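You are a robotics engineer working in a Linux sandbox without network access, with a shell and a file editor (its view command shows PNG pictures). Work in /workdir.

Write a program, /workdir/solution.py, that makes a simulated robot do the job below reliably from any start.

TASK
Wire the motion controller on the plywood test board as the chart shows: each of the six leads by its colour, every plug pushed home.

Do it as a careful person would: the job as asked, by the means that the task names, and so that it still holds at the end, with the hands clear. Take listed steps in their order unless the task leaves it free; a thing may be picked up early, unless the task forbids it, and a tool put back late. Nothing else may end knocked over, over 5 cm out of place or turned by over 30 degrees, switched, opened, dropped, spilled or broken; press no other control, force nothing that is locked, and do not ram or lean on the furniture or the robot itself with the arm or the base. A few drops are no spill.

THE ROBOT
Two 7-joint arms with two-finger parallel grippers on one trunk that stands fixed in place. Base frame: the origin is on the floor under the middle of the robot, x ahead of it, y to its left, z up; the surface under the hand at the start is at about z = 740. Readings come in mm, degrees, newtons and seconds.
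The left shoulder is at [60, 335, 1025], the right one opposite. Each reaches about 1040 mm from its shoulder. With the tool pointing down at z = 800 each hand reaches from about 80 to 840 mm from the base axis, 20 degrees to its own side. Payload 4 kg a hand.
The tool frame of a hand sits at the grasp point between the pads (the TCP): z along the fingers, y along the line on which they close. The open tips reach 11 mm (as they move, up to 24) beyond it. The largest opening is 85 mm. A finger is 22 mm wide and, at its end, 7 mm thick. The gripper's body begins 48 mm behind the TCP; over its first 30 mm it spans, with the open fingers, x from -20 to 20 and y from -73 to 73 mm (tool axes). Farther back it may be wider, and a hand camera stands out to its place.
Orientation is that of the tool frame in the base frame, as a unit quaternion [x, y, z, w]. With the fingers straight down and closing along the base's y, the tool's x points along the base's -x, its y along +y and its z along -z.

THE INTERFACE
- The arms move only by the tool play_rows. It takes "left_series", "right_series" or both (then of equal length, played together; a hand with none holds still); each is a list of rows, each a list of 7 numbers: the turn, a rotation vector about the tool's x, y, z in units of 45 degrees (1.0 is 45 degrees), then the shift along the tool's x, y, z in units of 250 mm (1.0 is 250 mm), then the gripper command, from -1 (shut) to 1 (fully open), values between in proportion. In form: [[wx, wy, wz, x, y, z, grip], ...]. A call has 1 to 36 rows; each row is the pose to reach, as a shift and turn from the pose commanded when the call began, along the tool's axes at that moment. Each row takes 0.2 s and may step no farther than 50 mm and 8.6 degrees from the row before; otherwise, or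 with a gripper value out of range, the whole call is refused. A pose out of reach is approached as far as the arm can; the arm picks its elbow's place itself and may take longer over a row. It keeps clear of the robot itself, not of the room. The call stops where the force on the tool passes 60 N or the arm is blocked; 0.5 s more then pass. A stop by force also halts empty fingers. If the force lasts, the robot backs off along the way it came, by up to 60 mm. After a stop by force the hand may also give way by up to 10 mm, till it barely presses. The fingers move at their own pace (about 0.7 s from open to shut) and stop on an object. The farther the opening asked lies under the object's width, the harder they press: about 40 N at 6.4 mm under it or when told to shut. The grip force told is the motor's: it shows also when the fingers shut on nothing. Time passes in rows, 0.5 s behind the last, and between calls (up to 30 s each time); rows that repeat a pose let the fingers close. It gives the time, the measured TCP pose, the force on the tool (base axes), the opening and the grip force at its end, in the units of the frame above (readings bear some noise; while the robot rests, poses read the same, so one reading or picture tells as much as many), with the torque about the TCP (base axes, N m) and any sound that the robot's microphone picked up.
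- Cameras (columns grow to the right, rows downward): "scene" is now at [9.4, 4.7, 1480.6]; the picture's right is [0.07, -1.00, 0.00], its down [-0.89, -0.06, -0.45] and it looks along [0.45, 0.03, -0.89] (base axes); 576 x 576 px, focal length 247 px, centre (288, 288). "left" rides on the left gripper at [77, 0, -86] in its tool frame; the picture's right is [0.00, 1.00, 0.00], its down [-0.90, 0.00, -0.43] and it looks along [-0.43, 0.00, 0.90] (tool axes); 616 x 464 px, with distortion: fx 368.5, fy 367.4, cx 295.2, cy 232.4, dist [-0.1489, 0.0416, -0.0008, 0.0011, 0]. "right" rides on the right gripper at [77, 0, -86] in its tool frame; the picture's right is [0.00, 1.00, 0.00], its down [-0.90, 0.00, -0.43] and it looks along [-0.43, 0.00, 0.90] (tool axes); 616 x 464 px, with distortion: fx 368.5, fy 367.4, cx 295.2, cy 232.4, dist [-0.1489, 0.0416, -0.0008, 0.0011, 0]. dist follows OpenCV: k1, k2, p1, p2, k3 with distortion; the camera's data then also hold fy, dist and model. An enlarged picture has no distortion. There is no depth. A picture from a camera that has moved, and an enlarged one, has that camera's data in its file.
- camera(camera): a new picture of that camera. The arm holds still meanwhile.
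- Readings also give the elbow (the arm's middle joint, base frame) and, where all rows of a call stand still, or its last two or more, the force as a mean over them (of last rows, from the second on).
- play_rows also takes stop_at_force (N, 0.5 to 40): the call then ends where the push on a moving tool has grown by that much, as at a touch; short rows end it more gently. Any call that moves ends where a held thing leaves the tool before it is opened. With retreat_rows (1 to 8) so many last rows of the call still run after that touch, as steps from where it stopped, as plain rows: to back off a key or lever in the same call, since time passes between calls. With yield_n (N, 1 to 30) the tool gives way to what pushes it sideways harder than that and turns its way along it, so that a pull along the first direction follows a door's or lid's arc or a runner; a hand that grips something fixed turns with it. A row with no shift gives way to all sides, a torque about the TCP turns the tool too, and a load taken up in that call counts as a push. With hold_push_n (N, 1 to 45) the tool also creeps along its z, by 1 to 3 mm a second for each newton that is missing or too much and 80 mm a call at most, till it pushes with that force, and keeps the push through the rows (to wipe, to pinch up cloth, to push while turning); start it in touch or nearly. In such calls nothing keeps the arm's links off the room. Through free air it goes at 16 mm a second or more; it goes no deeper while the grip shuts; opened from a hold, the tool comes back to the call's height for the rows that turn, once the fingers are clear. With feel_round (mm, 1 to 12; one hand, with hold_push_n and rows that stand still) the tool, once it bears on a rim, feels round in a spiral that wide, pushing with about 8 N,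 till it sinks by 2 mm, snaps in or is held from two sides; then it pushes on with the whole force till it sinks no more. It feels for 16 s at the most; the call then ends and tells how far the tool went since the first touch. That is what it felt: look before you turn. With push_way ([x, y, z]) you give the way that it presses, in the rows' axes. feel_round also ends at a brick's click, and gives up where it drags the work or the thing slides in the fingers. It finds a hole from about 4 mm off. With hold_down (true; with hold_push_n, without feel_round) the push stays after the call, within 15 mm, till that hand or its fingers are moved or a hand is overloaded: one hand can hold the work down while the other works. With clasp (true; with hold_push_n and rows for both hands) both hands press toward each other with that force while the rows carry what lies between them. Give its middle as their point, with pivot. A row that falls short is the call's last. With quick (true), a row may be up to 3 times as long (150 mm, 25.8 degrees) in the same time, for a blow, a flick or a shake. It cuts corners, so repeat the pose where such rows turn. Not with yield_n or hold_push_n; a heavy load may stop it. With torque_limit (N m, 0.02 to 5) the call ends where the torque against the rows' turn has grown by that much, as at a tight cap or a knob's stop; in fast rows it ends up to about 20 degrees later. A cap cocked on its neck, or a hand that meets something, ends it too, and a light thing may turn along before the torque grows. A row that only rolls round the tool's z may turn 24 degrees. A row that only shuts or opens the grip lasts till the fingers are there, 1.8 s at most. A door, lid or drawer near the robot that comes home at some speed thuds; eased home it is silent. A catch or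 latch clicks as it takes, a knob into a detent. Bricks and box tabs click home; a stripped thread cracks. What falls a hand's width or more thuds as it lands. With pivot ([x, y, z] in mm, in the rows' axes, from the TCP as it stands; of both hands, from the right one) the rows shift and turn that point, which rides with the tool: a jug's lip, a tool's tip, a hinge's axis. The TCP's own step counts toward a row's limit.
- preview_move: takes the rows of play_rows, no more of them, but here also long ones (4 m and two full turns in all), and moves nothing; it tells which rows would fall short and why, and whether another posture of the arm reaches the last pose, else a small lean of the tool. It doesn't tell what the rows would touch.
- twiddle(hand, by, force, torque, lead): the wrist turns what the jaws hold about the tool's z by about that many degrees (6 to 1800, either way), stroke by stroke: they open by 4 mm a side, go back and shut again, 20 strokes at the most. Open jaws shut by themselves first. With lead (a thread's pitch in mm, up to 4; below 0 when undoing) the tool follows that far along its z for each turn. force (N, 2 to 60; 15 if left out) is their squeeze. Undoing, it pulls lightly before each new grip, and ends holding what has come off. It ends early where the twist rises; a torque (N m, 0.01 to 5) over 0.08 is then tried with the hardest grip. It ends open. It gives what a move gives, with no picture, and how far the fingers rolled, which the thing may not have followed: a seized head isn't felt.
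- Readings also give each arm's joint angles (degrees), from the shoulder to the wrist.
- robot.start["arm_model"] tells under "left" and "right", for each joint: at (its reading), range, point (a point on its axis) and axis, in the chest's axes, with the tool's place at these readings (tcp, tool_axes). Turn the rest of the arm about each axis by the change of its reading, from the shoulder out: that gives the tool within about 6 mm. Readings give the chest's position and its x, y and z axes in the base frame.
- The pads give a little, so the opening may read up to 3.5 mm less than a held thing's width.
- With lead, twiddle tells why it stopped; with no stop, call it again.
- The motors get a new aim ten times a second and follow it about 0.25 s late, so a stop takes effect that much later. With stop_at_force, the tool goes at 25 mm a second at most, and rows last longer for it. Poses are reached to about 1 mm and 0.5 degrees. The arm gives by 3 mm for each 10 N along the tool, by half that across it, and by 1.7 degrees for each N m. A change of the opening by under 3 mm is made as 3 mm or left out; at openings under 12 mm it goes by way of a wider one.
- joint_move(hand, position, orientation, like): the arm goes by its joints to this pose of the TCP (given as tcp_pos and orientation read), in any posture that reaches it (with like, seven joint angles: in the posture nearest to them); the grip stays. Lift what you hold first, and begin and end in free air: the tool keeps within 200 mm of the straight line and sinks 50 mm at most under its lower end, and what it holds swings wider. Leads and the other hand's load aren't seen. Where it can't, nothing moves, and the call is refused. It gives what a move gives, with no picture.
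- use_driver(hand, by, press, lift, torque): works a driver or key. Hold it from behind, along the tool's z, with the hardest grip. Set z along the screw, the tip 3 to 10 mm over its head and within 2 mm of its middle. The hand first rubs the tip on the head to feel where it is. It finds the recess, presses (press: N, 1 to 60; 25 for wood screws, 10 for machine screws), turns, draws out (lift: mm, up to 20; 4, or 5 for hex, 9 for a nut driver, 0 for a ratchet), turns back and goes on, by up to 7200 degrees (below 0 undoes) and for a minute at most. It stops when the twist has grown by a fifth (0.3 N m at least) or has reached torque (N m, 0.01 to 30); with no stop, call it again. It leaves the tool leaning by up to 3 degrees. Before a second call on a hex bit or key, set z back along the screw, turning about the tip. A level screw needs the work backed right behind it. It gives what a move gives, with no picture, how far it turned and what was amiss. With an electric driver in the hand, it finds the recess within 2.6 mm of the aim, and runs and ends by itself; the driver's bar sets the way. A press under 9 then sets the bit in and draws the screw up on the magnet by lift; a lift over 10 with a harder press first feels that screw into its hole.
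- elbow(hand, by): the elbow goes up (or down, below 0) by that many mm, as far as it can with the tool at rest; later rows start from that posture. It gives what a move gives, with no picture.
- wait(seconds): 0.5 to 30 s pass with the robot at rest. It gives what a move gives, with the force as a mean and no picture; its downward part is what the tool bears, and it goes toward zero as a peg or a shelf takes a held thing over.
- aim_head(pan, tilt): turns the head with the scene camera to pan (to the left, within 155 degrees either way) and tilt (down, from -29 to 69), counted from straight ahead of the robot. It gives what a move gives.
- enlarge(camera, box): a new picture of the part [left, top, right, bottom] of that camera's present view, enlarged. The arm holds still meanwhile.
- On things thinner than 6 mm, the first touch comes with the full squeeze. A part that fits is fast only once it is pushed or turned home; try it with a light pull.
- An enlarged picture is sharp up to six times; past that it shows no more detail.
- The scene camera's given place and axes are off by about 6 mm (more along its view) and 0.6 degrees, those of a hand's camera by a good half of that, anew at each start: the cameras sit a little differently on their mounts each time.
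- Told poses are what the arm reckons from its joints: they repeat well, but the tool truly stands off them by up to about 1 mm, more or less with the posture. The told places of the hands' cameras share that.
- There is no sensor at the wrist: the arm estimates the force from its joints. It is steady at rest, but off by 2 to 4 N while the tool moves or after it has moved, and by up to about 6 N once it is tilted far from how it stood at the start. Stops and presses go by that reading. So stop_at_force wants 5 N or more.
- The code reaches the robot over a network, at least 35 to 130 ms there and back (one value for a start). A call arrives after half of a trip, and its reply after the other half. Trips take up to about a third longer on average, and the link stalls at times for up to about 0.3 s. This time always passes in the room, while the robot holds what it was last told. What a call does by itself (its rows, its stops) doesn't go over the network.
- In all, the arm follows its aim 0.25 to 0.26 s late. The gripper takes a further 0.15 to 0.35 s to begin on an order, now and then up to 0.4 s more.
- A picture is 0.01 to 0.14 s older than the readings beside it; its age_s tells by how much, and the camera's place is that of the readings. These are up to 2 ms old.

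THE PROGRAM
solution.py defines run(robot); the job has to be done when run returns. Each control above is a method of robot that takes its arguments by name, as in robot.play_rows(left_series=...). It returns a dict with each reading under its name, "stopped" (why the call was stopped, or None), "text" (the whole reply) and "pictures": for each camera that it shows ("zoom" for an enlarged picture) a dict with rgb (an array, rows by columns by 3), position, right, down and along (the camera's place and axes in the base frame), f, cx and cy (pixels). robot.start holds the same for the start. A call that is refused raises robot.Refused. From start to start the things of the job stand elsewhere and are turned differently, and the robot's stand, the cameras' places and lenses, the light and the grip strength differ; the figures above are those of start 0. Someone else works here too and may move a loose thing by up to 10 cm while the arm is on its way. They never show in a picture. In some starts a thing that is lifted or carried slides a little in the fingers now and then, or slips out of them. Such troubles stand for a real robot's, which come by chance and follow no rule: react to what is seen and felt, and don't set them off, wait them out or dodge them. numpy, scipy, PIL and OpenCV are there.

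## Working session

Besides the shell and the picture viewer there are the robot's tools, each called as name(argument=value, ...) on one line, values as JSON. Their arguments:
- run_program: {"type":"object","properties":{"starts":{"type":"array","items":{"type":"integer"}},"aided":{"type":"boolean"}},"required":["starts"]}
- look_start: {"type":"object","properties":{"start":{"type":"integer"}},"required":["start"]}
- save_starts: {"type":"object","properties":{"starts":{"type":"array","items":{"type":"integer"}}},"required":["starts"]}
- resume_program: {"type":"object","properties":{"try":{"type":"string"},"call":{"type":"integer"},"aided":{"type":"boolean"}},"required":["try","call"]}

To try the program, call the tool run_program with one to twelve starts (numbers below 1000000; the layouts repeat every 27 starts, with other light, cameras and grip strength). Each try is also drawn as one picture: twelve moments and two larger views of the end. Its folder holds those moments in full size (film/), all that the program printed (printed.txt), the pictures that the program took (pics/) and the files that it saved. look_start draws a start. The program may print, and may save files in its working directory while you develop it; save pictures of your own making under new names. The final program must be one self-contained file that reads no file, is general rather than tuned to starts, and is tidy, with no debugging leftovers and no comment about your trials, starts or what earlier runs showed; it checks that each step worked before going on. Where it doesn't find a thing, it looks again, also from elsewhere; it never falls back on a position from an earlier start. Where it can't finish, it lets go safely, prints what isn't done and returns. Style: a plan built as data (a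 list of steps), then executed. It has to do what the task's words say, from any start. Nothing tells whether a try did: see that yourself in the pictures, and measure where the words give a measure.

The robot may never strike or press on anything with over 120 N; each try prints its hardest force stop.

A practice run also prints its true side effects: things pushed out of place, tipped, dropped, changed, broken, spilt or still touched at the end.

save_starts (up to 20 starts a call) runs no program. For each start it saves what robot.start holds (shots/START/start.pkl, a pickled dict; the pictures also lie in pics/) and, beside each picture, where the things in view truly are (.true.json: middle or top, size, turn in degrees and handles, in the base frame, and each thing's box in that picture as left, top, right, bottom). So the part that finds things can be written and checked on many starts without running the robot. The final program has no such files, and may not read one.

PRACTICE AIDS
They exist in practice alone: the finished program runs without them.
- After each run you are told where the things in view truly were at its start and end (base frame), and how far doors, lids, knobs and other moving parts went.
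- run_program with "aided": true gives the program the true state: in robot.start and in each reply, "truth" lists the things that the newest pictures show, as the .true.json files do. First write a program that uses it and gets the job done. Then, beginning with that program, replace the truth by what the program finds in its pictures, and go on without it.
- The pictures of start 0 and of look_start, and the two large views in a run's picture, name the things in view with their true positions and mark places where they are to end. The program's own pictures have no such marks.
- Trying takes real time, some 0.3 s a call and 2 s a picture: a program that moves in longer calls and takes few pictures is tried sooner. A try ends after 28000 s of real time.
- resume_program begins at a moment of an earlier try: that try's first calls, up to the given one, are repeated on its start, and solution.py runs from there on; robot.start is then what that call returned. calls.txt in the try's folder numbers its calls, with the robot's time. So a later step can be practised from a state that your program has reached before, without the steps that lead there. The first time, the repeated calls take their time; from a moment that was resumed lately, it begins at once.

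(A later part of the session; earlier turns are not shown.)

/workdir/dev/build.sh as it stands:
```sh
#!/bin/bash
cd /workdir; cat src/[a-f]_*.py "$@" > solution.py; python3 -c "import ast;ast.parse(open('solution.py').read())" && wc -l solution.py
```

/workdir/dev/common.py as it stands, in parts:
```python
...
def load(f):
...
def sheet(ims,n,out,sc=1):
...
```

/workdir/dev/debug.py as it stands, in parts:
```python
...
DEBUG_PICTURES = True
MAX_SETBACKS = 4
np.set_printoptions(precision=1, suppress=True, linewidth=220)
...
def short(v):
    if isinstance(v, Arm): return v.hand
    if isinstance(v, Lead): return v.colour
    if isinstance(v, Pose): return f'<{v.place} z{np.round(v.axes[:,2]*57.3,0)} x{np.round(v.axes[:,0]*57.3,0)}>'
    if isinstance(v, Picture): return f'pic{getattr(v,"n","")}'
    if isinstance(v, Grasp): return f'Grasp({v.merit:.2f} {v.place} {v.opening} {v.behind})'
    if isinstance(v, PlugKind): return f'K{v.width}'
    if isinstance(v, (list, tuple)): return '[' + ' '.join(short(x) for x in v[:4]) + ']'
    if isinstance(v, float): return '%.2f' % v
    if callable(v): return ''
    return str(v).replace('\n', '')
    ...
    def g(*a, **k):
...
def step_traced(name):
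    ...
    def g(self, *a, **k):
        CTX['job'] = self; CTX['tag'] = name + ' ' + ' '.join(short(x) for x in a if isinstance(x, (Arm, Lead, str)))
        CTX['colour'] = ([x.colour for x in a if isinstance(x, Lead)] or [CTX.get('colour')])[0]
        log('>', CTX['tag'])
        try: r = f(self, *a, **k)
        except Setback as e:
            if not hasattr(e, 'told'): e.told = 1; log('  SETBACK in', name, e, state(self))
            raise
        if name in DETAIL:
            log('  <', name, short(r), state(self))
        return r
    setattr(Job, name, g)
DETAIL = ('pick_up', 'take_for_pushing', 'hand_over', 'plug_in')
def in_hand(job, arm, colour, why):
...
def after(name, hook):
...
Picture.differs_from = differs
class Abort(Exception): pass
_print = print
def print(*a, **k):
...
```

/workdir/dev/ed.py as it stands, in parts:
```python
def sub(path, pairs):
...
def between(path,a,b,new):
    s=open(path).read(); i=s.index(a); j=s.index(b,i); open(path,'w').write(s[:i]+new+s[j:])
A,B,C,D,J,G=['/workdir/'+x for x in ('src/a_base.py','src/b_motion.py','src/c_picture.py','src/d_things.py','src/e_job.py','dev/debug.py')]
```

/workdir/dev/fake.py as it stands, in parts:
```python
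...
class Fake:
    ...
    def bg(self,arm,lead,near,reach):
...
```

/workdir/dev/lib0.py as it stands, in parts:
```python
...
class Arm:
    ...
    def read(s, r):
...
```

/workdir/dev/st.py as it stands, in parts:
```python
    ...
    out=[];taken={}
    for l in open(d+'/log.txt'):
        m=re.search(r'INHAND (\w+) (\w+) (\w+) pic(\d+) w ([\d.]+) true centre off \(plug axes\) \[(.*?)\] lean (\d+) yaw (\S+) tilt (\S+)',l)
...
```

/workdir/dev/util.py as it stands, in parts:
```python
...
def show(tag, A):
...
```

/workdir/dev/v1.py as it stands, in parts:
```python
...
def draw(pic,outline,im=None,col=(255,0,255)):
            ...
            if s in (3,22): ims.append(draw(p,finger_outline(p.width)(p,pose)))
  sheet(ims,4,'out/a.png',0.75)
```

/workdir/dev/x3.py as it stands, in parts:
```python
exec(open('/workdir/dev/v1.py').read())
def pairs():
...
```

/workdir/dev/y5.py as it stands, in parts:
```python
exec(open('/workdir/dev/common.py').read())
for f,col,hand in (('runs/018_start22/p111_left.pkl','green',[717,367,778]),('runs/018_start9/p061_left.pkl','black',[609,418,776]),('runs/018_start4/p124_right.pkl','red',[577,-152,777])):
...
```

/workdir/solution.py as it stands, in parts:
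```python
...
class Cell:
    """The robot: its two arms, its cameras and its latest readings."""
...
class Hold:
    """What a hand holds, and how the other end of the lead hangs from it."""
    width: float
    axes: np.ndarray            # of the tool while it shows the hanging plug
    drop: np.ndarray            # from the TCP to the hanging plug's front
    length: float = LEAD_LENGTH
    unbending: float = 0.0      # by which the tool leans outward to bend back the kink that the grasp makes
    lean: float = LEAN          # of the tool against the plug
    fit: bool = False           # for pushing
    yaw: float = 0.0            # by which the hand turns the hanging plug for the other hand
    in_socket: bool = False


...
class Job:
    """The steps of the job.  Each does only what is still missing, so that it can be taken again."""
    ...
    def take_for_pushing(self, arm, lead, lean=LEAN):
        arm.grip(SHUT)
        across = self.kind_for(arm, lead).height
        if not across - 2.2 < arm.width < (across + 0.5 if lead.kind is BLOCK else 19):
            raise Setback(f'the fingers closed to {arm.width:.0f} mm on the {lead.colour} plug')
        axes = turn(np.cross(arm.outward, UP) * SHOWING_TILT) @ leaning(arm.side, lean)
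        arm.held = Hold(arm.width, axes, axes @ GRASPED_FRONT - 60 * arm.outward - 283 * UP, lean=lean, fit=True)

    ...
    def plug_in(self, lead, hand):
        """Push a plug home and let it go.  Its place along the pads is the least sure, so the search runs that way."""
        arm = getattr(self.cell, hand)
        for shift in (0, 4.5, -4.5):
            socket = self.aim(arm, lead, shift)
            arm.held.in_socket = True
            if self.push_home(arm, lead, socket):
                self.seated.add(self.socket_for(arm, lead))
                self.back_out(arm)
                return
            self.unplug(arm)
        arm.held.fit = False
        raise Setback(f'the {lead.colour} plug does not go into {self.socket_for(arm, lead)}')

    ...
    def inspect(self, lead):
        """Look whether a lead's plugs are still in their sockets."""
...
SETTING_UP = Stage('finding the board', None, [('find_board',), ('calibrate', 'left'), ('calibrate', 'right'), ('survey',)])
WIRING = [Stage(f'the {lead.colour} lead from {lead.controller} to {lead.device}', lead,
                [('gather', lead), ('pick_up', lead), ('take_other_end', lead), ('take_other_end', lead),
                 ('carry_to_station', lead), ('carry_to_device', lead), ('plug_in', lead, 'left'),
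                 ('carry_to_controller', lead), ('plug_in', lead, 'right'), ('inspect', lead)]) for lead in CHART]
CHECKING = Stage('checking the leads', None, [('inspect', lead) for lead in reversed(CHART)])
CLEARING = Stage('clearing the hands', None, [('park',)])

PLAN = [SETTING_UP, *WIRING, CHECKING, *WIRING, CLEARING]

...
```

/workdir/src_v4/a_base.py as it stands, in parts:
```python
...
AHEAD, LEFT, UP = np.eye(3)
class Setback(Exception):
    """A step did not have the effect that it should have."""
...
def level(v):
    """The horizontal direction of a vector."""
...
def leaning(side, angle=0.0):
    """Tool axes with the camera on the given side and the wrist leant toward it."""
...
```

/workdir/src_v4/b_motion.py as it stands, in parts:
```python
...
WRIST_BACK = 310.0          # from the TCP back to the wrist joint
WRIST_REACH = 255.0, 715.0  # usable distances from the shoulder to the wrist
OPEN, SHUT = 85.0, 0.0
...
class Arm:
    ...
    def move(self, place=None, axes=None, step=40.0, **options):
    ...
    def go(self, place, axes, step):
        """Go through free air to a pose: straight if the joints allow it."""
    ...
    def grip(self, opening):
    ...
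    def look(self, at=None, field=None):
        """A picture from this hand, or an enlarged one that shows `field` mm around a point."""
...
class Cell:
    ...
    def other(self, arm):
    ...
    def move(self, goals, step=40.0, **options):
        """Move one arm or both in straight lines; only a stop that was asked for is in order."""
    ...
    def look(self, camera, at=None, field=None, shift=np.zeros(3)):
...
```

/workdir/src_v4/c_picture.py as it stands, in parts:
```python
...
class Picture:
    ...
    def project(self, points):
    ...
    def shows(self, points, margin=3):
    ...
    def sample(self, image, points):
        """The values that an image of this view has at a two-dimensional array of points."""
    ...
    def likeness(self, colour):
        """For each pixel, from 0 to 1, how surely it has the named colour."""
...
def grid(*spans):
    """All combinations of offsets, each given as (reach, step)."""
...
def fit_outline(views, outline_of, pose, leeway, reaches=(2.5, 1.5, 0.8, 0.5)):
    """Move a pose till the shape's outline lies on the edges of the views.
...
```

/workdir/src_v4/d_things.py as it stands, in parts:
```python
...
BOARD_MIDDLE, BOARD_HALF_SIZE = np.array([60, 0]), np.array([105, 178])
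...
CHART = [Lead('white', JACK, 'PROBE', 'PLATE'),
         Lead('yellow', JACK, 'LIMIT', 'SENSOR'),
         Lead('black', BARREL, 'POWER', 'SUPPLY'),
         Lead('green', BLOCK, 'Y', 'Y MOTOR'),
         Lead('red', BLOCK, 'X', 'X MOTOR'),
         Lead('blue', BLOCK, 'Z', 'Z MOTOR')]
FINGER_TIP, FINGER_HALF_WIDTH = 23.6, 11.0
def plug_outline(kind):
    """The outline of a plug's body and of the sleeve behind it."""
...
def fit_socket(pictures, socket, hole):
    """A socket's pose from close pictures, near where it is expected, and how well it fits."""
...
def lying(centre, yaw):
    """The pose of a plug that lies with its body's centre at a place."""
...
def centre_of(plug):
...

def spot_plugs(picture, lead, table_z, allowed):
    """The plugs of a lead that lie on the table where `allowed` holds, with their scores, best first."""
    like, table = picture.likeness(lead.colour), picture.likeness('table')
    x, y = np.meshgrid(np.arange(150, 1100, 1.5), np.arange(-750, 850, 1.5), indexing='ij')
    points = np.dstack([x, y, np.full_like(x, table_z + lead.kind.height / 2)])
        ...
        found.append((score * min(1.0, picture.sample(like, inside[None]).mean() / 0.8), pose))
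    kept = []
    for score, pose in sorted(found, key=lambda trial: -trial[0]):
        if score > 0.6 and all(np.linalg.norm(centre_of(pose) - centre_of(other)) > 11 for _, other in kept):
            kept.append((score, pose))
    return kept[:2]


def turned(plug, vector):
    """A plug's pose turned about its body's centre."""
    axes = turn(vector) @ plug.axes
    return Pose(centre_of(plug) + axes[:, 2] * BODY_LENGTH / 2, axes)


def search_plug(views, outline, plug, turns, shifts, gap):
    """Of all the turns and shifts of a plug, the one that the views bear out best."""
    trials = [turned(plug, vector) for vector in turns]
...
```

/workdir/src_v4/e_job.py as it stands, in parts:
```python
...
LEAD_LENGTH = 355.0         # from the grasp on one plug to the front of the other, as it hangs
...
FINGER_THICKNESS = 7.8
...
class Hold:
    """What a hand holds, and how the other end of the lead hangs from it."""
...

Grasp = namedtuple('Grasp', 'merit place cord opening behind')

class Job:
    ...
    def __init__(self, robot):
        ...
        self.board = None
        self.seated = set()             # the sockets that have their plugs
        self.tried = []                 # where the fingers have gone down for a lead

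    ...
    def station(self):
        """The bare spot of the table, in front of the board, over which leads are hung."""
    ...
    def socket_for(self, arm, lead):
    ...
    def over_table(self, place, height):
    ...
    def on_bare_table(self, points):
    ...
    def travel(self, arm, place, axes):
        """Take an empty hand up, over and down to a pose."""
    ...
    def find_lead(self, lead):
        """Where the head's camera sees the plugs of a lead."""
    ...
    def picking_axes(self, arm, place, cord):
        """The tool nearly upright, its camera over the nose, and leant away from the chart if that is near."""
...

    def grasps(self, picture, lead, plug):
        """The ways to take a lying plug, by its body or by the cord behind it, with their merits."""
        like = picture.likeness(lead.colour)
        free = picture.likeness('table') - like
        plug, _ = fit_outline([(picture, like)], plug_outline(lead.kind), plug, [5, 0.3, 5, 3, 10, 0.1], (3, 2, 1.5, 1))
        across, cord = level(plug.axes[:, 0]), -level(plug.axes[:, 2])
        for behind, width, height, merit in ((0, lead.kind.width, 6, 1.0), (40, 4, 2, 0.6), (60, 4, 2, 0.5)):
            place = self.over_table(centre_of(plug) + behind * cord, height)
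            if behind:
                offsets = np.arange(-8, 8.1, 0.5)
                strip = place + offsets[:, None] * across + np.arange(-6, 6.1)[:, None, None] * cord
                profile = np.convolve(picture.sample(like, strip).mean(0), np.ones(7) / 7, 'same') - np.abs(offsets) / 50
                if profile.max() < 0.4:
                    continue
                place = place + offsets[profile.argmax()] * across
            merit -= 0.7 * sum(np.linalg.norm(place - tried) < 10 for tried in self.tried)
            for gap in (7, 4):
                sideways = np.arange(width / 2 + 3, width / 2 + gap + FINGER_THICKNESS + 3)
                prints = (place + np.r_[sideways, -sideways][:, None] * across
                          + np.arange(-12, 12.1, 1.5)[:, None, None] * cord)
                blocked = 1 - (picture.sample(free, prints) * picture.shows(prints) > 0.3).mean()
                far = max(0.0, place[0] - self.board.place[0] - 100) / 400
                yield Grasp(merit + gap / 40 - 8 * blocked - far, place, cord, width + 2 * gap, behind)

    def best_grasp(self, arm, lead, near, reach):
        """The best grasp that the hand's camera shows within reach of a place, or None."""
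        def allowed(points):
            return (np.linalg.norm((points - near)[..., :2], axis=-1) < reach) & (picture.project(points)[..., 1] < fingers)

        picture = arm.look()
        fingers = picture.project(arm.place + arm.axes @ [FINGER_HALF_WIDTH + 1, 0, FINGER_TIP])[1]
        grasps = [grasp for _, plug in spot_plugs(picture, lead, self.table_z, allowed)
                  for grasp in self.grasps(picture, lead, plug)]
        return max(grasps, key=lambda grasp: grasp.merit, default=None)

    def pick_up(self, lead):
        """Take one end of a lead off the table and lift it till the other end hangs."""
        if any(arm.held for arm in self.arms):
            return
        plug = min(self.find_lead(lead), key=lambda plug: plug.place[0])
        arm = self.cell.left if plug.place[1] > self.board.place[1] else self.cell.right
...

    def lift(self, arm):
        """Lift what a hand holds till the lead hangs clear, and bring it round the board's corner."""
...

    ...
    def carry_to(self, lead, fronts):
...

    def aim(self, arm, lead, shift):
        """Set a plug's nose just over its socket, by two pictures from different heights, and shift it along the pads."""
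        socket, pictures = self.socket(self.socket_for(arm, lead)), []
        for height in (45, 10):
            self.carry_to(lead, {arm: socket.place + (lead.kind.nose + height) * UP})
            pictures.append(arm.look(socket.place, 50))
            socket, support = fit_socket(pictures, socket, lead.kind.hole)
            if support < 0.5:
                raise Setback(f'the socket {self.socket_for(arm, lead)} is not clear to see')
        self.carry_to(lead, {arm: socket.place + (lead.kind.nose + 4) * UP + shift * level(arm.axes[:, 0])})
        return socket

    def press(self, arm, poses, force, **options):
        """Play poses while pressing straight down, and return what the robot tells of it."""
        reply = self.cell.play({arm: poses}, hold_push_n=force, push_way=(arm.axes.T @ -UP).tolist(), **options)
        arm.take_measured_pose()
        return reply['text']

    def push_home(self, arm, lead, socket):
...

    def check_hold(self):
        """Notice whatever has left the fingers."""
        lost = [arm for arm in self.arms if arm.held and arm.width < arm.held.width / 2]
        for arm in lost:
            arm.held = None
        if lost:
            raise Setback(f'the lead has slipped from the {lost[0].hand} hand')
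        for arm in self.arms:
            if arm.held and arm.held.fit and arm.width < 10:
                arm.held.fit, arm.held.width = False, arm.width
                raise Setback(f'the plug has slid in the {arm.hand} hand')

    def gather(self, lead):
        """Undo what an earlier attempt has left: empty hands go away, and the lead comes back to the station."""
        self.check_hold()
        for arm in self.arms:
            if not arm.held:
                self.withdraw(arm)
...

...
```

```bash
cd /workdir && cat > dev/y6.py <<'E'
exec(open('/workdir/dev/common.py').read())
import inspect,re
src=open('src/d_things.py').read(); src=src[src.index('def spot_plugs'):src.index('def turned')].replace('score > 0.6','score > 0.25').replace('kept[:2]','kept[:4]'); exec(src)
rows=[]
for d in sorted(glob.glob('runs/018_start*')):
    log=open(d+'/log.txt').read(); B=np.array(re.search(r'fit_board.*?<\[(.*?)\]',log)[1].split(),float)
    for f in sorted(glob.glob(d+'/p*.pkl')):
        n=int(os.path.basename(f)[1:4])
        if f'spot_plugs pic{n} ' not in log: continue
        p=load(f); before=log[:log.index(f'spot_plugs pic{n} ')]; col=re.findall(r'> pick_up (\w+)',before)[-1]
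        lead=[l for l in CHART if l.colour==col][0]
        if hasattr(p,'tool'): al=lambda pts: (p.project(pts)[...,1] < p.project(p.tool[0]+p.tool[1]@[12,0,FINGER_TIP])[1])&(np.linalg.norm((pts-p.tool[0])[...,:2],axis=-1)<160)
        else: al=lambda pts: ~np.all(np.abs(pts[...,:2]-B[:2]-BOARD_MIDDLE)<BOARD_HALF_SIZE,axis=-1)
        r=spot_plugs(p,lead,B[2]-42,al)
        print(d[9:],n,'hand' if hasattr(p,'tool') else 'scene',col,' '.join('%.2f'%s for s,_ in r),flush=True)
E
time python3 dev/y6.py > out/y6.txt; awk '{n=NF-4; printf "%s %s %s %s:", $1,$2,substr($3,1,1),$4; for(i=5;i<=NF;i++) printf " %s",$i; printf "\n"}' out/y6.txt | awk 'NF>4 && (NF!=6 || $6<0.75)' | paste - - | cut -c1-200
```

```text
start13 5 s white: 0.35 0.31 0.31 0.29	start13 6 s white: 0.93 0.90 0.27
start13 7 h white: 0.90 0.88 0.70 0.42	start13 62 s black: 0.92 0.91 0.56 0.53
start13 63 h black: 0.86 0.82 0.60 0.53	start13 91 h green: 0.73 0.66
start13 143 h red: 0.97 0.91 0.41	start13 174 h blue: 0.83 0.78 0.44
start19 5 s white: 0.53 0.38 0.38	start19 6 s white: 0.90 0.85 0.29 0.26
start19 7 h white: 0.95 0.90 0.55	start19 83 s black: 0.92 0.90 0.55 0.52
start19 84 h black: 0.91 0.83 0.40	start19 143 h red: 0.99 0.90 0.43
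start20 5 s white: 0.55 0.49 0.38 0.38	start20 6 s white: 0.86 0.86 0.47
start20 7 h white: 0.95 0.95 0.53 0.44	start20 34 s yellow: 0.98 0.98 0.36 0.34
start20 66 s black: 0.91 0.89 0.57 0.52	start20 67 h black: 0.95 0.95 0.42
start22 5 s white: 0.54 0.39 0.37 0.36	start22 6 s white: 0.92 0.82 0.41 0.40
start22 7 h white: 0.85 0.76 0.47	start22 75 s black: 0.91 0.88 0.57 0.55
start22 76 h black: 0.82 0.76 0.46	start22 107 s green: 0.75 0.74
start22 108 h green: 0.69 0.68	start22 115 h green: 0.66 0.66
start22 160 s red: 0.60 0.58	start22 161 s red: 0.49 0.41
start22 163 s red: 0.59 0.58	start22 165 s red: 0.61 0.60
start22 169 s red: 0.60 0.58	start22 170 s red: 0.49 0.41
start22 172 s red: 0.59 0.58	start22 174 s red: 0.60 0.60
start22 178 s red: 0.60 0.58	start22 179 s red: 0.49 0.41
start22 181 s red: 0.60 0.59	start22 183 s red: 0.61 0.60
start22 187 s red: 0.60 0.59	start22 188 s red: 0.49 0.41
start22 190 s red: 0.60 0.57	start22 192 s red: 0.61 0.60
start4 5 s white: 0.45 0.45 0.41 0.36	start4 6 s white: 0.91 0.88 0.44 0.41
start4 7 h white: 0.85 0.79 0.75 0.54	start4 35 h yellow: 0.98 0.94 0.38
start4 64 s black: 0.93 0.93 0.56 0.54	start4 65 h black: 0.95 0.83 0.44
start4 164 h blue: 0.84 0.78 0.42	start5 5 s white: 0.33 0.31 0.30 0.30
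start5 6 s white: 0.90 0.82 0.46	start5 7 h white: 0.88 0.79 0.78 0.66
start5 33 h yellow: 0.89 0.86 0.40	start5 60 s black: 0.94 0.90 0.50 0.49
start5 61 h black: 0.83 0.78 0.43	start5 62 h black: 0.88 0.87 0.56 0.50
start5 63 h black: 0.90 0.89 0.51 0.42	start5 64 h black: 0.86 0.86 0.50 0.48
start5 92 h green: 0.76 0.71	start5 126 s red: 0.72 0.69
start5 158 h blue: 0.79 0.72 0.39	start6 5 s white: 0.50 0.49 0.37 0.30
start6 6 s white: 0.94 0.90 0.47 0.32	start6 7 h white: 0.94 0.89 0.52 0.44
start6 62 s black: 0.86 0.86 0.49 0.36	start6 63 h black: 0.89 0.82 0.63 0.51
start6 93 h green: 0.78 0.67	start6 122 h red: 0.86 0.83 0.39 0.36
start6 155 h blue: 0.76 0.74	start7 5 s white: 0.44 0.40 0.36 0.27
start7 6 s white: 0.96 0.89 0.41 0.39	start7 7 h white: 0.98 0.97 0.60 0.43
start7 75 h black: 0.86 0.51 0.49 0.47	start7 145 h red: 0.91 0.90 0.34
start8 5 s white: 0.39 0.33 0.31 0.26	start8 6 s white: 0.96 0.94 0.41
start8 7 h white: 0.95 0.94 0.50 0.43	start8 43 s yellow: 0.97 0.95 0.32 0.31
start8 44 h yellow: 0.98 0.94 0.36	start8 77 s black: 0.91 0.85 0.54 0.49
start8 78 h black: 0.95 0.89 0.50 0.45	start8 172 h blue: 0.84 0.80 0.40 0.38
start9 5 s white: 0.53 0.40 0.39 0.39	start9 6 s white: 0.94 0.43 0.41
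start9 7 h white: 0.96 0.34 0.33 0.30	start9 32 s yellow: 1.00 1.00 0.37
start9 60 s black: 0.90 0.88 0.56 0.51	start9 61 h black: 0.93 0.93 0.37 0.29
start9 64 s black: 0.92 0.87 0.56 0.48	start9 65 h black: 0.95 0.94 0.38 0.31
start9 93 s green: 0.64 0.61	start9 96 s green: 0.64 0.61 0.35
start9 98 s green: 0.64 0.63	start9 102 s green: 0.64 0.61
start9 105 s green: 0.64 0.61 0.35	start9 107 s green: 0.64 0.63
start9 111 s green: 0.64 0.61	start9 114 s green: 0.64 0.61 0.35
start9 116 s green: 0.64 0.63	start9 120 s green: 0.64 0.61
start9 123 s green: 0.62 0.61	start9 125 s green: 0.64 0.63
real	1m46.791s
user	1m41.156s
sys	0m6.656s
```

```bash
cd /workdir && cat > dev/y7.py <<'E'
exec(open('/workdir/dev/v1.py').read())
import re
src=open('src/d_things.py').read(); src=src[src.index('def spot_plugs'):src.index('def turned')].replace('score > 0.6','score > 0.3').replace('kept[:2]','kept[:4]'); exec(src)
ims=[]
for a in sys.argv[1:]:
    run,s,n=a.split(':'); n=int(n); d=f'runs/{run}_start{s}'
    log=open(d+'/log.txt').read(); B=np.array(re.search(r'fit_board.*?<\[(.*?)\]',log)[1].split(),float)
    p=load(glob.glob(d+f'/p{n:03d}*')[0]); before=log[:log.index(f'spot_plugs pic{n} ')]; col=re.findall(r'> pick_up (\w+)',before)[-1]
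    lead=[l for l in CHART if l.colour==col][0]
    if hasattr(p,'tool'): al=lambda pts: (p.project(pts)[...,1] < p.project(p.tool[0]+p.tool[1]@[12,0,FINGER_TIP])[1])&(np.linalg.norm((pts-p.tool[0])[...,:2],axis=-1)<160)
    else: al=lambda pts: ~np.all(np.abs(pts[...,:2]-B[:2]-BOARD_MIDDLE)<BOARD_HALF_SIZE,axis=-1)
    im=np.ascontiguousarray(np.clip(p.rgb*1.4,0,255))
    for sc,q in spot_plugs(p,lead,B[2]-42,al):
        draw(p,plug_outline(lead.kind)(p,q),im); cv2.putText(im,'%.2f'%sc,tuple(int(v)+12 for v in p.project(q.place)),0,0.6,(255,255,0),2)
    ims+=[im,p.likeness(col)*255]
sheet(ims,4,'out/a.png',0.68)
E
python3 dev/y7.py 018:5:7 018:13:62 018:20:5 018:7:75 018:9:7 018:6:93
```

```text
(no output)
```

View /workdir/out/a.png

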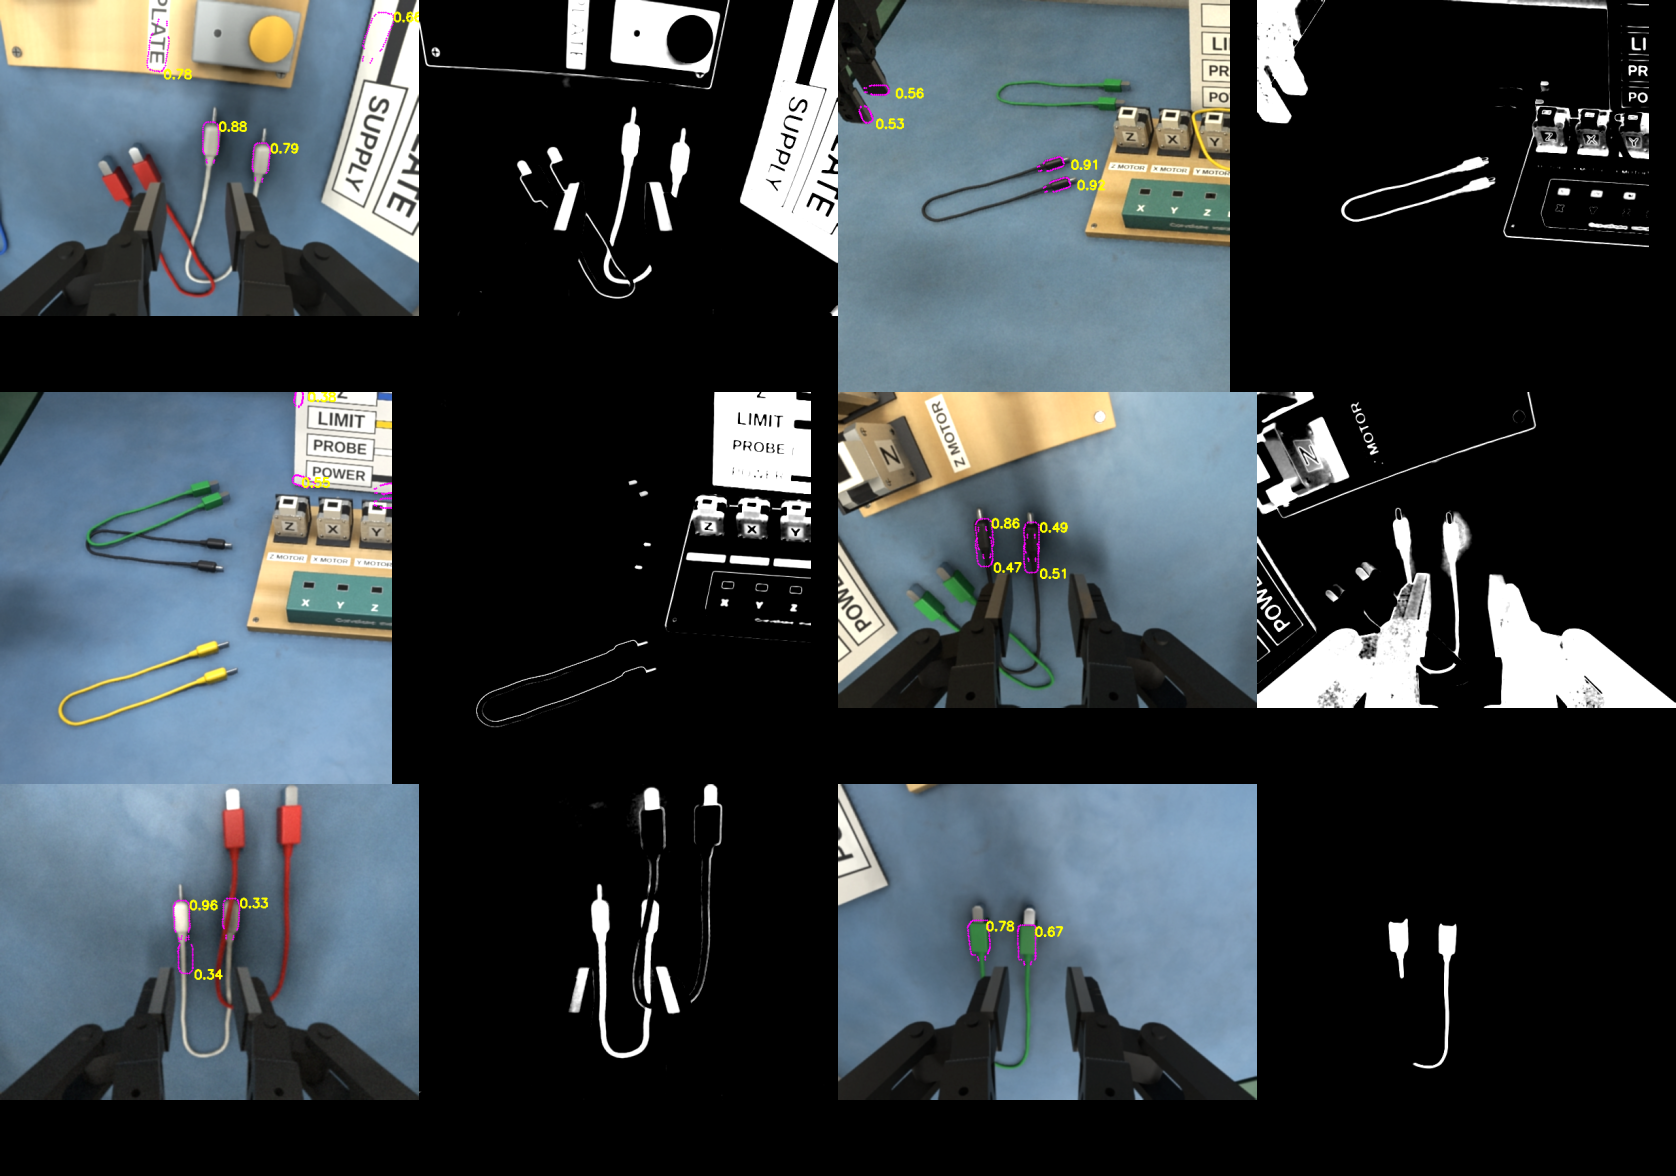

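```bash
cd /workdir && cat > dev/y8.py <<'E'
exec(open('/workdir/dev/common.py').read())
import re
for col in ('green','blue','red','yellow'):
  out=[]
  for f in sorted(glob.glob('runs/01[78]_start*/p*_[lr]*.pkl')):
    if os.path.getsize(f)<1000: continue
    d=pickle.load(open(f,'rb'))
    if d['tag']!=f'best_grasp {f.split("_")[-1][:-4]} {col}': continue
    p=load(f)
    logs=np.log(cv2.GaussianBlur(p.rgb,(0,0),0.8)+3)-p.table_colour; tint=logs[...,[0,2]]-logs[...,[1]]
    for t in p.truth:
        if t['name']==col+' plug' and t['centre'][2]<752:
            c=np.array(t['centre'])+[0,0,7]; pts=(c+grid((3,1),(3,1),(0,1)))[None]
            if p.shows(pts).all(): out.append(np.r_[np.median(p.sample(tint.astype('f4'),pts)[0],axis=0), p.sample(p.likeness(col),pts).mean()])
  out=np.array(out); o=out[np.argsort(np.linalg.norm(out[:,:2],axis=1))]
  print(col,len(o),'median',np.median(o,axis=0),'weakest',' '.join(str(r) for r in o[:6]))
E
python3 dev/y8.py
```

```text
green 36 median [-0.48 -0.73  1.  ] weakest [-0.31 -0.61  1.  ] [-0.32 -0.62  1.  ] [-0.33 -0.63  1.  ] [-0.38 -0.67  1.  ] [-0.39 -0.67  0.93] [-0.38 -0.68  1.  ]
blue 18 median [-0.24  0.39  1.  ] weakest [-0.16  0.35  1.  ] [-0.16  0.37  1.  ] [-0.19  0.37  1.  ] [-0.2   0.37  1.  ] [-0.18  0.38  1.  ] [-0.18  0.39  1.  ]
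red 20 median [ 1.4  -0.33  1.  ] weakest [ 1.16 -0.25  1.  ] [ 1.27 -0.26  1.  ] [ 1.32 -0.29  1.  ] [ 1.35 -0.31  1.  ] [ 1.36 -0.34  1.  ] [ 1.36 -0.32  1.  ]
yellow 34 median [ 0.4  -1.34  0.98] weakest [ 0.39 -1.13  0.72] [ 0.4  -1.22  0.91] [ 0.4  -1.22  1.  ] [ 0.41 -1.22  1.  ] [ 0.4  -1.23  0.88] [ 0.4  -1.24  1.  ]
```

```bash
cd /workdir && cat dev/ed.py; grep -h -A1 "> aim" runs/018*/log.txt | grep fit_socket | grep -v "q 0\.[0-4]" | sed 's/.* d \[//; s/\].*//' | python3 -c "
import sys,numpy as np
a=np.array([l.split() for l in sys.stdin],float); n=np.linalg.norm(a[:,:2],axis=1); print(len(a),np.percentile(n,[50,90,100]))"
python3 - <<'E'
import re,glob,numpy as np
q=[];a=[]
for f in glob.glob('/workdir/runs/018*/log.txt'):
    mode=''
    for l in open(f):
        if '>' in l[:9]: mode=l.split()[2] if l.split()[1]=='>' else l.split()[1]
        m=re.search(r'fit_socket.* d \[(.*)\] q ([\d.]+)',l)
        if m: (q if 'inspect' in mode else a).append((float(m[2]),round(float(np.linalg.norm(np.array(m[1].split(),float))),1)))
print('inspect',len(q),sorted(q)[::-1][:14]); print('aim',len(a),sorted(a)[:16])
E
```

```text
def sub(path, pairs):
    s=open(path).read()
    for a,b in pairs:
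        assert s.count(a)==1,(path,s.count(a),a[:70])
        s=s.replace(a,b)
    open(path,'w').write(s)
def between(path,a,b,new):
    s=open(path).read(); i=s.index(a); j=s.index(b,i); open(path,'w').write(s[:i]+new+s[j:])
A,B,C,D,J,G=['/workdir/'+x for x in ('src/a_base.py','src/b_motion.py','src/c_picture.py','src/d_things.py','src/e_job.py','dev/debug.py')]
108 [1.46589105 2.72943218 4.82700735]
inspect 199 [(1.0, 1.7), (0.75, 3.9), (0.75, 3.7), (0.75, 3.7), (0.75, 3.6), (0.75, 3.0), (0.75, 1.5), (0.71, 4.3), (0.71, 3.4), (0.71, 3.0), (0.71, 2.7), (0.71, 2.3), (0.67, 0.8), (0.62, 5.4)]
aim 221 [(0.12, 8.2), (0.12, 8.3), (0.12, 8.3), (0.12, 8.5), (0.17, 8.6), (0.6, 5.2), (0.67, 1.4), (0.69, 1.2), (0.69, 1.3), (0.69, 1.3), (0.77, 2.4), (0.81, 0.1), (0.81, 0.7), (0.81, 1.7), (0.81, 2.2), (0.83, 1.3)]
```

```bash
cd /workdir && cat > /tmp/e.py <<'E'
exec(open('/workdir/dev/ed.py').read())
sub(B,[("255.0, 715.0","255.0, 705.0")])
between(D,"    kept = []\n","def turned(",'''    kept = []
    for score, pose in sorted(found, key=lambda trial: -trial[0]):
        if score > 0.4 and all(np.linalg.norm(centre_of(pose) - centre_of(other)) > 11 for _, other in kept):
            kept.append((score, pose))
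    kept = [(score + 0.2 * any(side_by_side(pose, other) for _, other in kept), pose) for score, pose in kept]
    return sorted((trial for trial in kept if trial[0] > 0.6), key=lambda trial: -trial[0])[:2]


def side_by_side(plug, other):
    """Whether two plugs lie so close that the flanks between them do not show."""
    across, _, along = np.abs((centre_of(other) - centre_of(plug)) @ plug.axes)
    return 10 < across < 23 and along < 15 and abs(plug.axes[:, 2] @ other.axes[:, 2]) > 0.8


''')
sub(J,[("Grasp = namedtuple('Grasp', 'merit place cord opening behind')",
"""# A way to take a lying plug: by its body or by its cord so far behind; with a drag, to get it clear of its neighbours first.
Grasp = namedtuple('Grasp', 'merit place cord opening behind drag', defaults=(30.0, 0.0, 0.0))"""),
("self.tried = []                 # where the fingers have gone down for a lead","self.tried = []                 # the grasps for which the fingers have gone down")])
between(J,"    def grasps(self","    def lift(self",'''    def grasps(self, picture, lead, plug):
        """The ways to take a lying plug, with their merits."""
        like = picture.likeness(lead.colour)
        free = picture.likeness('table') - like
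        plug, _ = fit_outline([(picture, like)], plug_outline(lead.kind), plug, [5, 0.3, 5, 3, 10, 0.1], (3, 2, 1.5, 1))
        across, cord = level(plug.axes[:, 0]), -level(plug.axes[:, 2])

        def strip(place, offsets, reach):
            return place + offsets[:, None] * across + np.arange(-reach, reach + 0.1)[:, None, None] * cord

        def blocked(place, side, near, far):
            points = strip(place, side * np.arange(near, far, 0.7), FINGER_HALF_WIDTH + 1)
            return 1 - (picture.sample(free, points) * picture.shows(points) > 0.3).mean()

        for behind, half, height, merit in ((0, lead.kind.width / 2, 6, 1.0), (40, 2, 2, 0.5), (60, 2, 2, 0.4)):
            place = self.over_table(centre_of(plug) + behind * cord, height)
            if behind:
                offsets = np.arange(-8, 8.1, 0.5)
                profile = picture.sample(like, strip(place, offsets, 6)).mean(0)
                profile = np.convolve(profile, np.ones(7) / 7, 'same') - np.abs(offsets) / 50
                if profile.max() < 0.4:
                    continue
                place = place + offsets[profile.argmax()] * across
            (room, gap), (other_room, other_gap) = (
                max((gap / 60 - 4 * blocked(place, side, half + 3, half + gap + FINGER_THICKNESS + 2), gap)
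                    for gap in (2.5, 4, 7)) for side in (1, -1))
            yield Grasp(merit + room + other_room, place + (gap - other_gap) / 2 * across, cord,
                        2 * half + gap + other_gap, behind)
        for side in (1, -1):
            place = self.over_table(centre_of(plug), 6)
            yield Grasp(0.8 - 2 * blocked(place, side, 10, 40), place + 3 * side * across, cord, SHUT, drag=22 * side)

    def best_grasp(self, arm, lead, last):
        """The best grasp that the hand's camera shows round about the last one."""
        def allowed(points):
            return ((np.linalg.norm((points - last.place)[..., :2], axis=-1) < 160) & self.on_bare_table(points)
                    & (picture.project(points)[..., 1] < fingers))

        def merit(grasp):
            repeats = sum(np.linalg.norm(grasp.place - tried.place) < 10 and bool(grasp.drag) == bool(tried.drag)
                          for tried in self.tried)
            far = max(0.0, grasp.place[0] - self.board.place[0] - 100) / 400
            return grasp.merit - 0.7 * repeats - far + 0.1 * (np.linalg.norm(grasp.place - last.place) < 10)

        picture = arm.look()
        fingers = picture.project(arm.place + arm.axes @ [FINGER_HALF_WIDTH + 1, 0, FINGER_TIP])[1]
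        grasps = [grasp._replace(merit=grasp.merit + min(0.0, score - 0.7))
                  for score, plug in spot_plugs(picture, lead, self.table_z, allowed)
                  for grasp in self.grasps(picture, lead, plug)]
        if not grasps:
            raise Setback(f'the {lead.colour} lead is no longer where it was seen')
        return max(grasps, key=merit)

    def hover(self, arm, lead, grasp):
        """Bring the hand's camera over the best grasp near a given one, and tell which that is."""
        arm.opening = 30
        for _ in range(4):
            place = self.over_table(grasp.place + (25 - grasp.behind) * grasp.cord, 110)
            axes = self.picking_axes(arm, place, grasp.cord)
            if np.linalg.norm(place - arm.place) > 150:
                self.travel(arm, place, axes)
            else:
                arm.go(place, axes, 40)
            last, grasp = grasp, self.best_grasp(arm, lead, grasp)
            if np.linalg.norm(grasp.place - last.place) < 50 and grasp.cord @ last.cord > 0.8:
                break
        self.tried.append(grasp)
        return grasp

    def feel_down(self, arm, grasp):
        """Lower the fingers for a grasp; tells how high over the table their tips come to rest."""
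        axes = self.picking_axes(arm, grasp.place, grasp.cord)
        low = self.over_table(grasp.place, abs(axes[2, 1]) * (grasp.opening / 2 + FINGER_THICKNESS)) - FINGER_TIP * axes[:, 2]
        arm.opening = grasp.opening
        arm.move(low + 28 * UP, axes)
        arm.move(low + (-4 if grasp.behind else 2.5) * UP, step=4, stop_at_force=7)
        return arm.place[2] - low[2]

    def pick_up(self, lead):
        """Take one end of a lead off the table and lift it till the other end hangs."""
        if any(arm.held for arm in self.arms):
            return
        plug = min(self.find_lead(lead), key=lambda plug: plug.place[0])
        arm = self.cell.left if plug.place[1] > self.board.place[1] else self.cell.right
        grasp = Grasp(0, centre_of(plug), -level(plug.axes[:, 2]))
        for _ in range(4):
            grasp = self.hover(arm, lead, grasp)
            height = self.feel_down(arm, grasp)
            if grasp.drag and height > 8:
                way = np.cross(grasp.cord, UP) * grasp.drag
                self.press(arm, [(arm.place + share * way, arm.axes) for share in np.linspace(0, 1, 10)], 6)
            elif not grasp.drag and height < 8.5 and self.pinch(arm, lead, grasp):
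                self.lift(arm)
                return
            arm.move(arm.place + 40 * UP, step=10)
        raise Setback(f'the fingers do not get round the {lead.colour} lead')

    def pinch(self, arm, lead, grasp):
        """Shut the fingers for a grasp; tells whether they hold what they should, and else opens them again."""
        if grasp.behind:
            arm.move(arm.place + UP)
        arm.grip(SHUT)
        least, most = (1.5, 6) if grasp.behind else (lead.kind.width - 2, 1.42 * lead.kind.height)
        if least < arm.width < most:
            length = LEAD_LENGTH - grasp.behind
            arm.held = Hold(arm.width, leaning(arm.outward), -65 * arm.outward - length * UP, length, unbending=30)
        else:
            arm.grip(max(grasp.opening, arm.width + 4))
        return bool(arm.held)

''')
between(J,"    def aim(self","    def press(self",'''    def aim(self, arm, lead, shift):
        """Set a plug's nose just over its socket, and shift it along the pads.

        The socket is fixed by two pictures from different heights.  Where cords hide it from all sides, the survey serves.
        """
        socket, pictures = self.socket(self.socket_for(arm, lead)), []
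        for count, (aside, height) in enumerate(((0, 45), (0, 10), (15, 30), (-15, 30))):
            if pictures and count >= 2:
                break
            self.carry_to(lead, {arm: socket.place + (lead.kind.nose + height) * UP + aside * arm.axes[:, 1]})
            picture = arm.look(socket.place, 50)
            seen, support = fit_socket([*pictures, picture], socket, lead.kind.hole)
            if support > 0.62 and np.linalg.norm(seen.place - socket.place) < 6:
                socket, pictures = seen, [*pictures, picture]
        self.carry_to(lead, {arm: socket.place + (lead.kind.nose + 4) * UP + shift * level(arm.axes[:, 0])})
        return socket

''')
between(J,"    def check_hold(self","    def gather(self",'''    def check_hold(self):
        """Notice whatever has left the fingers, or has slid so far that they hold only its sleeve."""
        news = []
        for arm in self.arms:
            if arm.held and arm.width < arm.held.width / 3:
                arm.held = None
                news.append(f'the lead has slipped from the {arm.hand} hand')
            elif arm.held and arm.held.fit and arm.width < 10:
                arm.held.fit, arm.held.width = False, arm.width
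                news.append(f'the plug has slid in the {arm.hand} hand')
        if news:
            raise Setback(' and '.join(news))

''')
sub(J,[('''the lead comes back to the station."""
        self.check_hold()
''','''the lead comes back to the station."""
        with suppress(Setback):
            self.check_hold()
''')])
sub(G,[("return f'Grasp({v.merit:.2f} {v.place} {v.opening} {v.behind})'","return f'Grasp({v.merit:.2f} {v.place} {v.opening} {v.behind} {v.drag})'"),
("DETAIL = ('pick_up',","DETAIL = ('feel_down', 'pick_up',"),
("        log('>', CTX['tag'])\n","        log('>', CTX['tag'], *[short(x) for x in a if isinstance(x, Grasp) and name == 'feel_down'])\n")])
E
python3 /tmp/e.py && python3 - <<'E'
exec(open('/workdir/dev/common.py').read())
p=lying(np.zeros(3),0); print(p.axes[:,0], np.cross(-p.axes[:,2],UP))
E
cat dev/fake.py | head -80
```

```text
[0. 1. 0.] [0. 1. 0.]
"""kinematic fake robot: checks logic and reach without pictures"""
exec(open('/workdir/dev/common.py').read())
import random
class Fake:
    class Refused(Exception): pass
    def __init__(s,n,slip=0):
        s.start=pickle.load(open(f'/workdir/shots/{n}/start.pkl','rb')); s.r=dict(s.start); s.t=0; s.slip=slip
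        s.ch={h:Chain(s.start,h) for h in ('left','right')}
        s.q={h:np.array(s.start[h+'_joint angles']) for h in s.ch}
        s.pose={h:(np.array(s.start[h+'_tcp_pos']),Rotation.from_quat(s.start[h+'_orientation']).as_matrix()) for h in s.ch}
        s.w={h:85. for h in s.ch}; s.want=13; s.minmargin=99; s.notes=[]; s.bad={}; s.gaps={}
    def reply(s,text='',stopped=None):
        r=dict(s.r); r.update(text=text,stopped=stopped,time_s=s.t)
        for h in s.ch:
            r[h+'_tcp_pos']=s.pose[h][0].tolist(); r[h+'_orientation']=Rotation.from_matrix(s.pose[h][1]).as_quat().tolist()
            r[h+'_joint angles']=s.q[h].tolist(); r[h+'_grip_width']=s.w[h]
        return r
    def play_rows(s,**k):
        for h in s.ch:
            rows=k.get(h+'_series')
            if not rows: continue
            p0,R0=s.pose[h]; last=(p0,R0)
            for row in rows:
                p,R=p0+R0@np.array(row[3:6])*250,R0@turn(np.array(row[:3])*45)
                assert np.linalg.norm(p-last[0])<=50 and np.linalg.norm(turn_vector(R@last[1].T))<=8.6,'step'
                last=(p,R); q=s.ch[h].inverse(p,R,s.q[h])
                if q is None: s.notes.append(f"noik {h} {p}"); continue
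                # drift toward elbow-up
                s.q[h]=q; m=np.minimum(q-s.ch[h].low,s.ch[h].high-q)
                if m.min()<3: s.bad.setdefault((h,int(m.argmin())+1,[f.function for f in __import__('inspect').stack()[1:8] if 'e_job' in f.filename][0]),[]).append(round(m.min()))
                if m.min()<s.minmargin: s.minmargin=m.min(); s.where=(h,int(m.argmin())+1,np.round(p))
            s.pose[h]=last; o=(row[6]+1)/2*85
            if o>1: s.w[h]=o
            elif s.w[h]>20: s.w[h]=s.want
            elif random.random()<s.slip: s.w[h]=0.3
        g=_gap(s); w=[f.function for f in __import__('inspect').stack()[1:9] if 'e_job' in f.filename][0]; s.gaps[w]=min(g,s.gaps.get(w,999))
        s.t+=0.5+0.2*len(rows or k.get('left_series'))
        if 'feel_round' in k: return s.reply('first touch: [1, 2, -14.0]\nheard: snap' if random.random()>s.slip*10 else 'first touch: [1, 2, -0.1]','x')
        return s.reply()
    def joint_move(s,hand,position,orientation,like):
        w=[f.function for f in __import__('inspect').stack()[1:9] if 'e_job' in f.filename]; w[0]!='withdraw' and s.notes.append(f'swing {hand} {w[:2]}'); s.q[hand]=np.array(like); s.pose[hand]=(np.array(position),Rotation.from_quat(orientation).as_matrix()); s.t+=4; return s.reply()
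    def wait(s,seconds): s.t+=seconds; return s.reply()
    def aim_head(s,**k): return s.reply()
def _gap(s):
    def skel(h):
        tcp,tool,p,_=s.ch[h].forward(s.q[h]); t=np.linspace(0,1,12)[:,None]
        return np.vstack([a+(b-a)*t for a,b in ((p[3],p[5]),(p[5],tcp),(tcp+tool@[77,0,-86],tcp+tool@[77,0,-120]))])
    return round(np.linalg.norm(skel('left')[:,None]-skel('right')[None],axis=2).min())
def stub(n,robot):
    g=globals(); T=truths(n)
    pic=Picture(robot.start['pictures']['scene']); pic.table_colour=pic.colour_at((np.array([400,50,740.])+grid((60,4),(250,4),(0,1)))[None])
    B,_=_spot_board(pic,740)
    Cell.look=lambda *a,**k: pic
    g['spot_board']=lambda *a:(B,1.); g['fit_board']=lambda *a:(B,1.); g['fit_fingers']=lambda p,tool,w:(tool,1.)
    g['fit_socket']=lambda p,s,h:(s,1.); g['fit_plug']=lambda v,k,e,*a:(e,1. if random.random()>robot.slip*3 else 0.); g['search_plug']=lambda v,o,e,*a:e
    def sh(v,k,e,*a):
        t=np.r_[np.random.normal(0,WILD,2),np.random.normal(0,2*WILD)]
        return Pose(e.place+np.random.normal(0,WILD,3),turn(t*[1,1,0])@turn(t*UP)@e.axes),1. if random.random()>robot.slip*3 else 0.
    g['spot_hanging']=sh; pic.likeness=lambda c:0; pic.differs_from=lambda o:False
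    Picture.colour_at=lambda *a:0; g['is_empty']=lambda *a: random.random()<robot.slip*5
    def plugs(lead):
        robot.want=lead.kind.width+.2
        out=[]
        for t in T:
            if t['name']==lead.colour+' plug':
                c=np.array(t['centre'],float); L=[u for u in T if u['name']==lead.colour+' lead']
                d=c-np.array(L[0]['centre']) if L else -np.sign(c[1]-B.place[1])*LEFT
                out.append((1.,lying(c,math.degrees(math.atan2(d[1],d[0])))))
        return out or [(1.,lying(B.place+[30,280,-36],-90))]
    g['spot_plugs']=lambda p,lead,*a:plugs(lead)
    def bg(self,arm,lead,near,reach):
        p=min((p for _,p in plugs(lead)),key=lambda p:np.linalg.norm(centre_of(p)-near)); return Grasp(1.,centre_of(p),-level(p.axes[:,2]),26,0)
    Job.best_grasp=bg
    g['nose_is_broad']=lambda p,plug: (abs(plug.axes[0,0])>.7) != (random.random()<robot.slip*10)
WILD=float(os.environ.get('WILD',0)); _spot_board=spot_board; _colour_at=Picture.colour_at
if __name__=='__main__':
    slip=float(sys.argv[1])
    for n in map(int,sys.argv[2:]):
        random.seed(n); np.random.seed(n); Picture.colour_at=_colour_at; r=Fake(n%27,slip); stub(n%27,r); t=time.time(); run(r)
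        print('start',n,'sim time %.0f'%r.t,'margin %.0f'%r.minmargin,r.where,r.notes[:6],{k:(len(v),min(v)) for k,v in r.bad.items()},{k:v for k,v in r.gaps.items() if v<170},'cpu %.0f'%(time.time()-t),flush=True)
```

```bash
cd /workdir && cat > /tmp/e.py <<'E'
exec(open('/workdir/dev/ed.py').read())
sub(J,[("arm.held and arm.width < arm.held.width / 3","arm.held and arm.width < 1.2"),
("arm.held.fit, arm.held.width = False, arm.width","arm.held.fit = False"),
("    width: float\n    axes: np.ndarray  ","    axes: np.ndarray  "),
("Hold(arm.width, leaning","Hold(leaning"),("Hold(arm.width, axes","Hold(axes"),
("PLAN = [SETTING_UP, *WIRING, CHECKING, *WIRING, CLEARING]","PLAN = [SETTING_UP, *WIRING, CHECKING, *WIRING, CLEARING]")])
sub('/workdir/dev/fake.py',[("def bg(self,arm,lead,near,reach):\n","def bg(self,arm,lead,last):\n        near=last.place\n")])
sub(G,[("MAX_SETBACKS = 4","MAX_SETBACKS = 8\nDROPS = 2\nLOOK_AT_EMPTY = True"),
("class Abort(Exception): pass","""_play = Cell.play
def play(self, series, **k):
    r = _play(self, series, **k)
    held = [a for a in series if a.held and not a.held.in_socket and a.opening == SHUT and a.place[2] > 830]
    if DROPS and held and not k and not r['stopped']:
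        if 'rng' not in CTX:
            CTX['rng'] = np.random.default_rng(int(abs(sum(self.robot.start['left_tcp_pos'])) * 10) + SEED); CTX['plays'] = 0
            CTX['drops'] = set(CTX['rng'].integers(1, 130, DROPS).tolist())
        CTX['plays'] += 1
        if CTX['plays'] in CTX['drops']:
            a = held[CTX['rng'].integers(len(held))]; log('  TEST DROP', a.hand, np.round(a.place))
            a.opening = 22; _play(self, {a: [(a.place, a.axes)] * 4}); a.opening = SHUT; _play(self, {a: [(a.place, a.axes)] * 2})
            raise Setback('test drop')
    return r
SEED = 0
Cell.play = play
def look_at_empty(job):
    for lead in CHART:
        job.seated = {lead.controller, lead.device}
        with suppress(Setback): Job_inspect(job, lead)
    job.seated = set()
Job_inspect = Job.inspect.__closure__[0].cell_contents
if LOOK_AT_EMPTY: after('survey', look_at_empty)
class Abort(Exception): pass""")])
E
python3 /tmp/e.py && python3 dev/fake.py 0 3 9 13 && dev/build.sh dev/debug.py && cd /tmp && python3 -c "
import runpy; g=runpy.run_path('/workdir/solution.py'); print(g['Job_inspect'])"
```

```text
start 3 sim time 760 margin 3 ('left', 6, array([ 590.,  250., 1170.])) [] {} {} cpu 4
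start 9 sim time 748 margin 7 ('left', 6, array([ 594.,  404., 1170.])) [] {} {} cpu 4
start 13 sim time 754 margin 9 ('left', 6, array([ 540.,  414., 1170.])) [] {} {} cpu 4
1593 solution.py
<function Job.inspect at 0x7fd7ce421da0>
```

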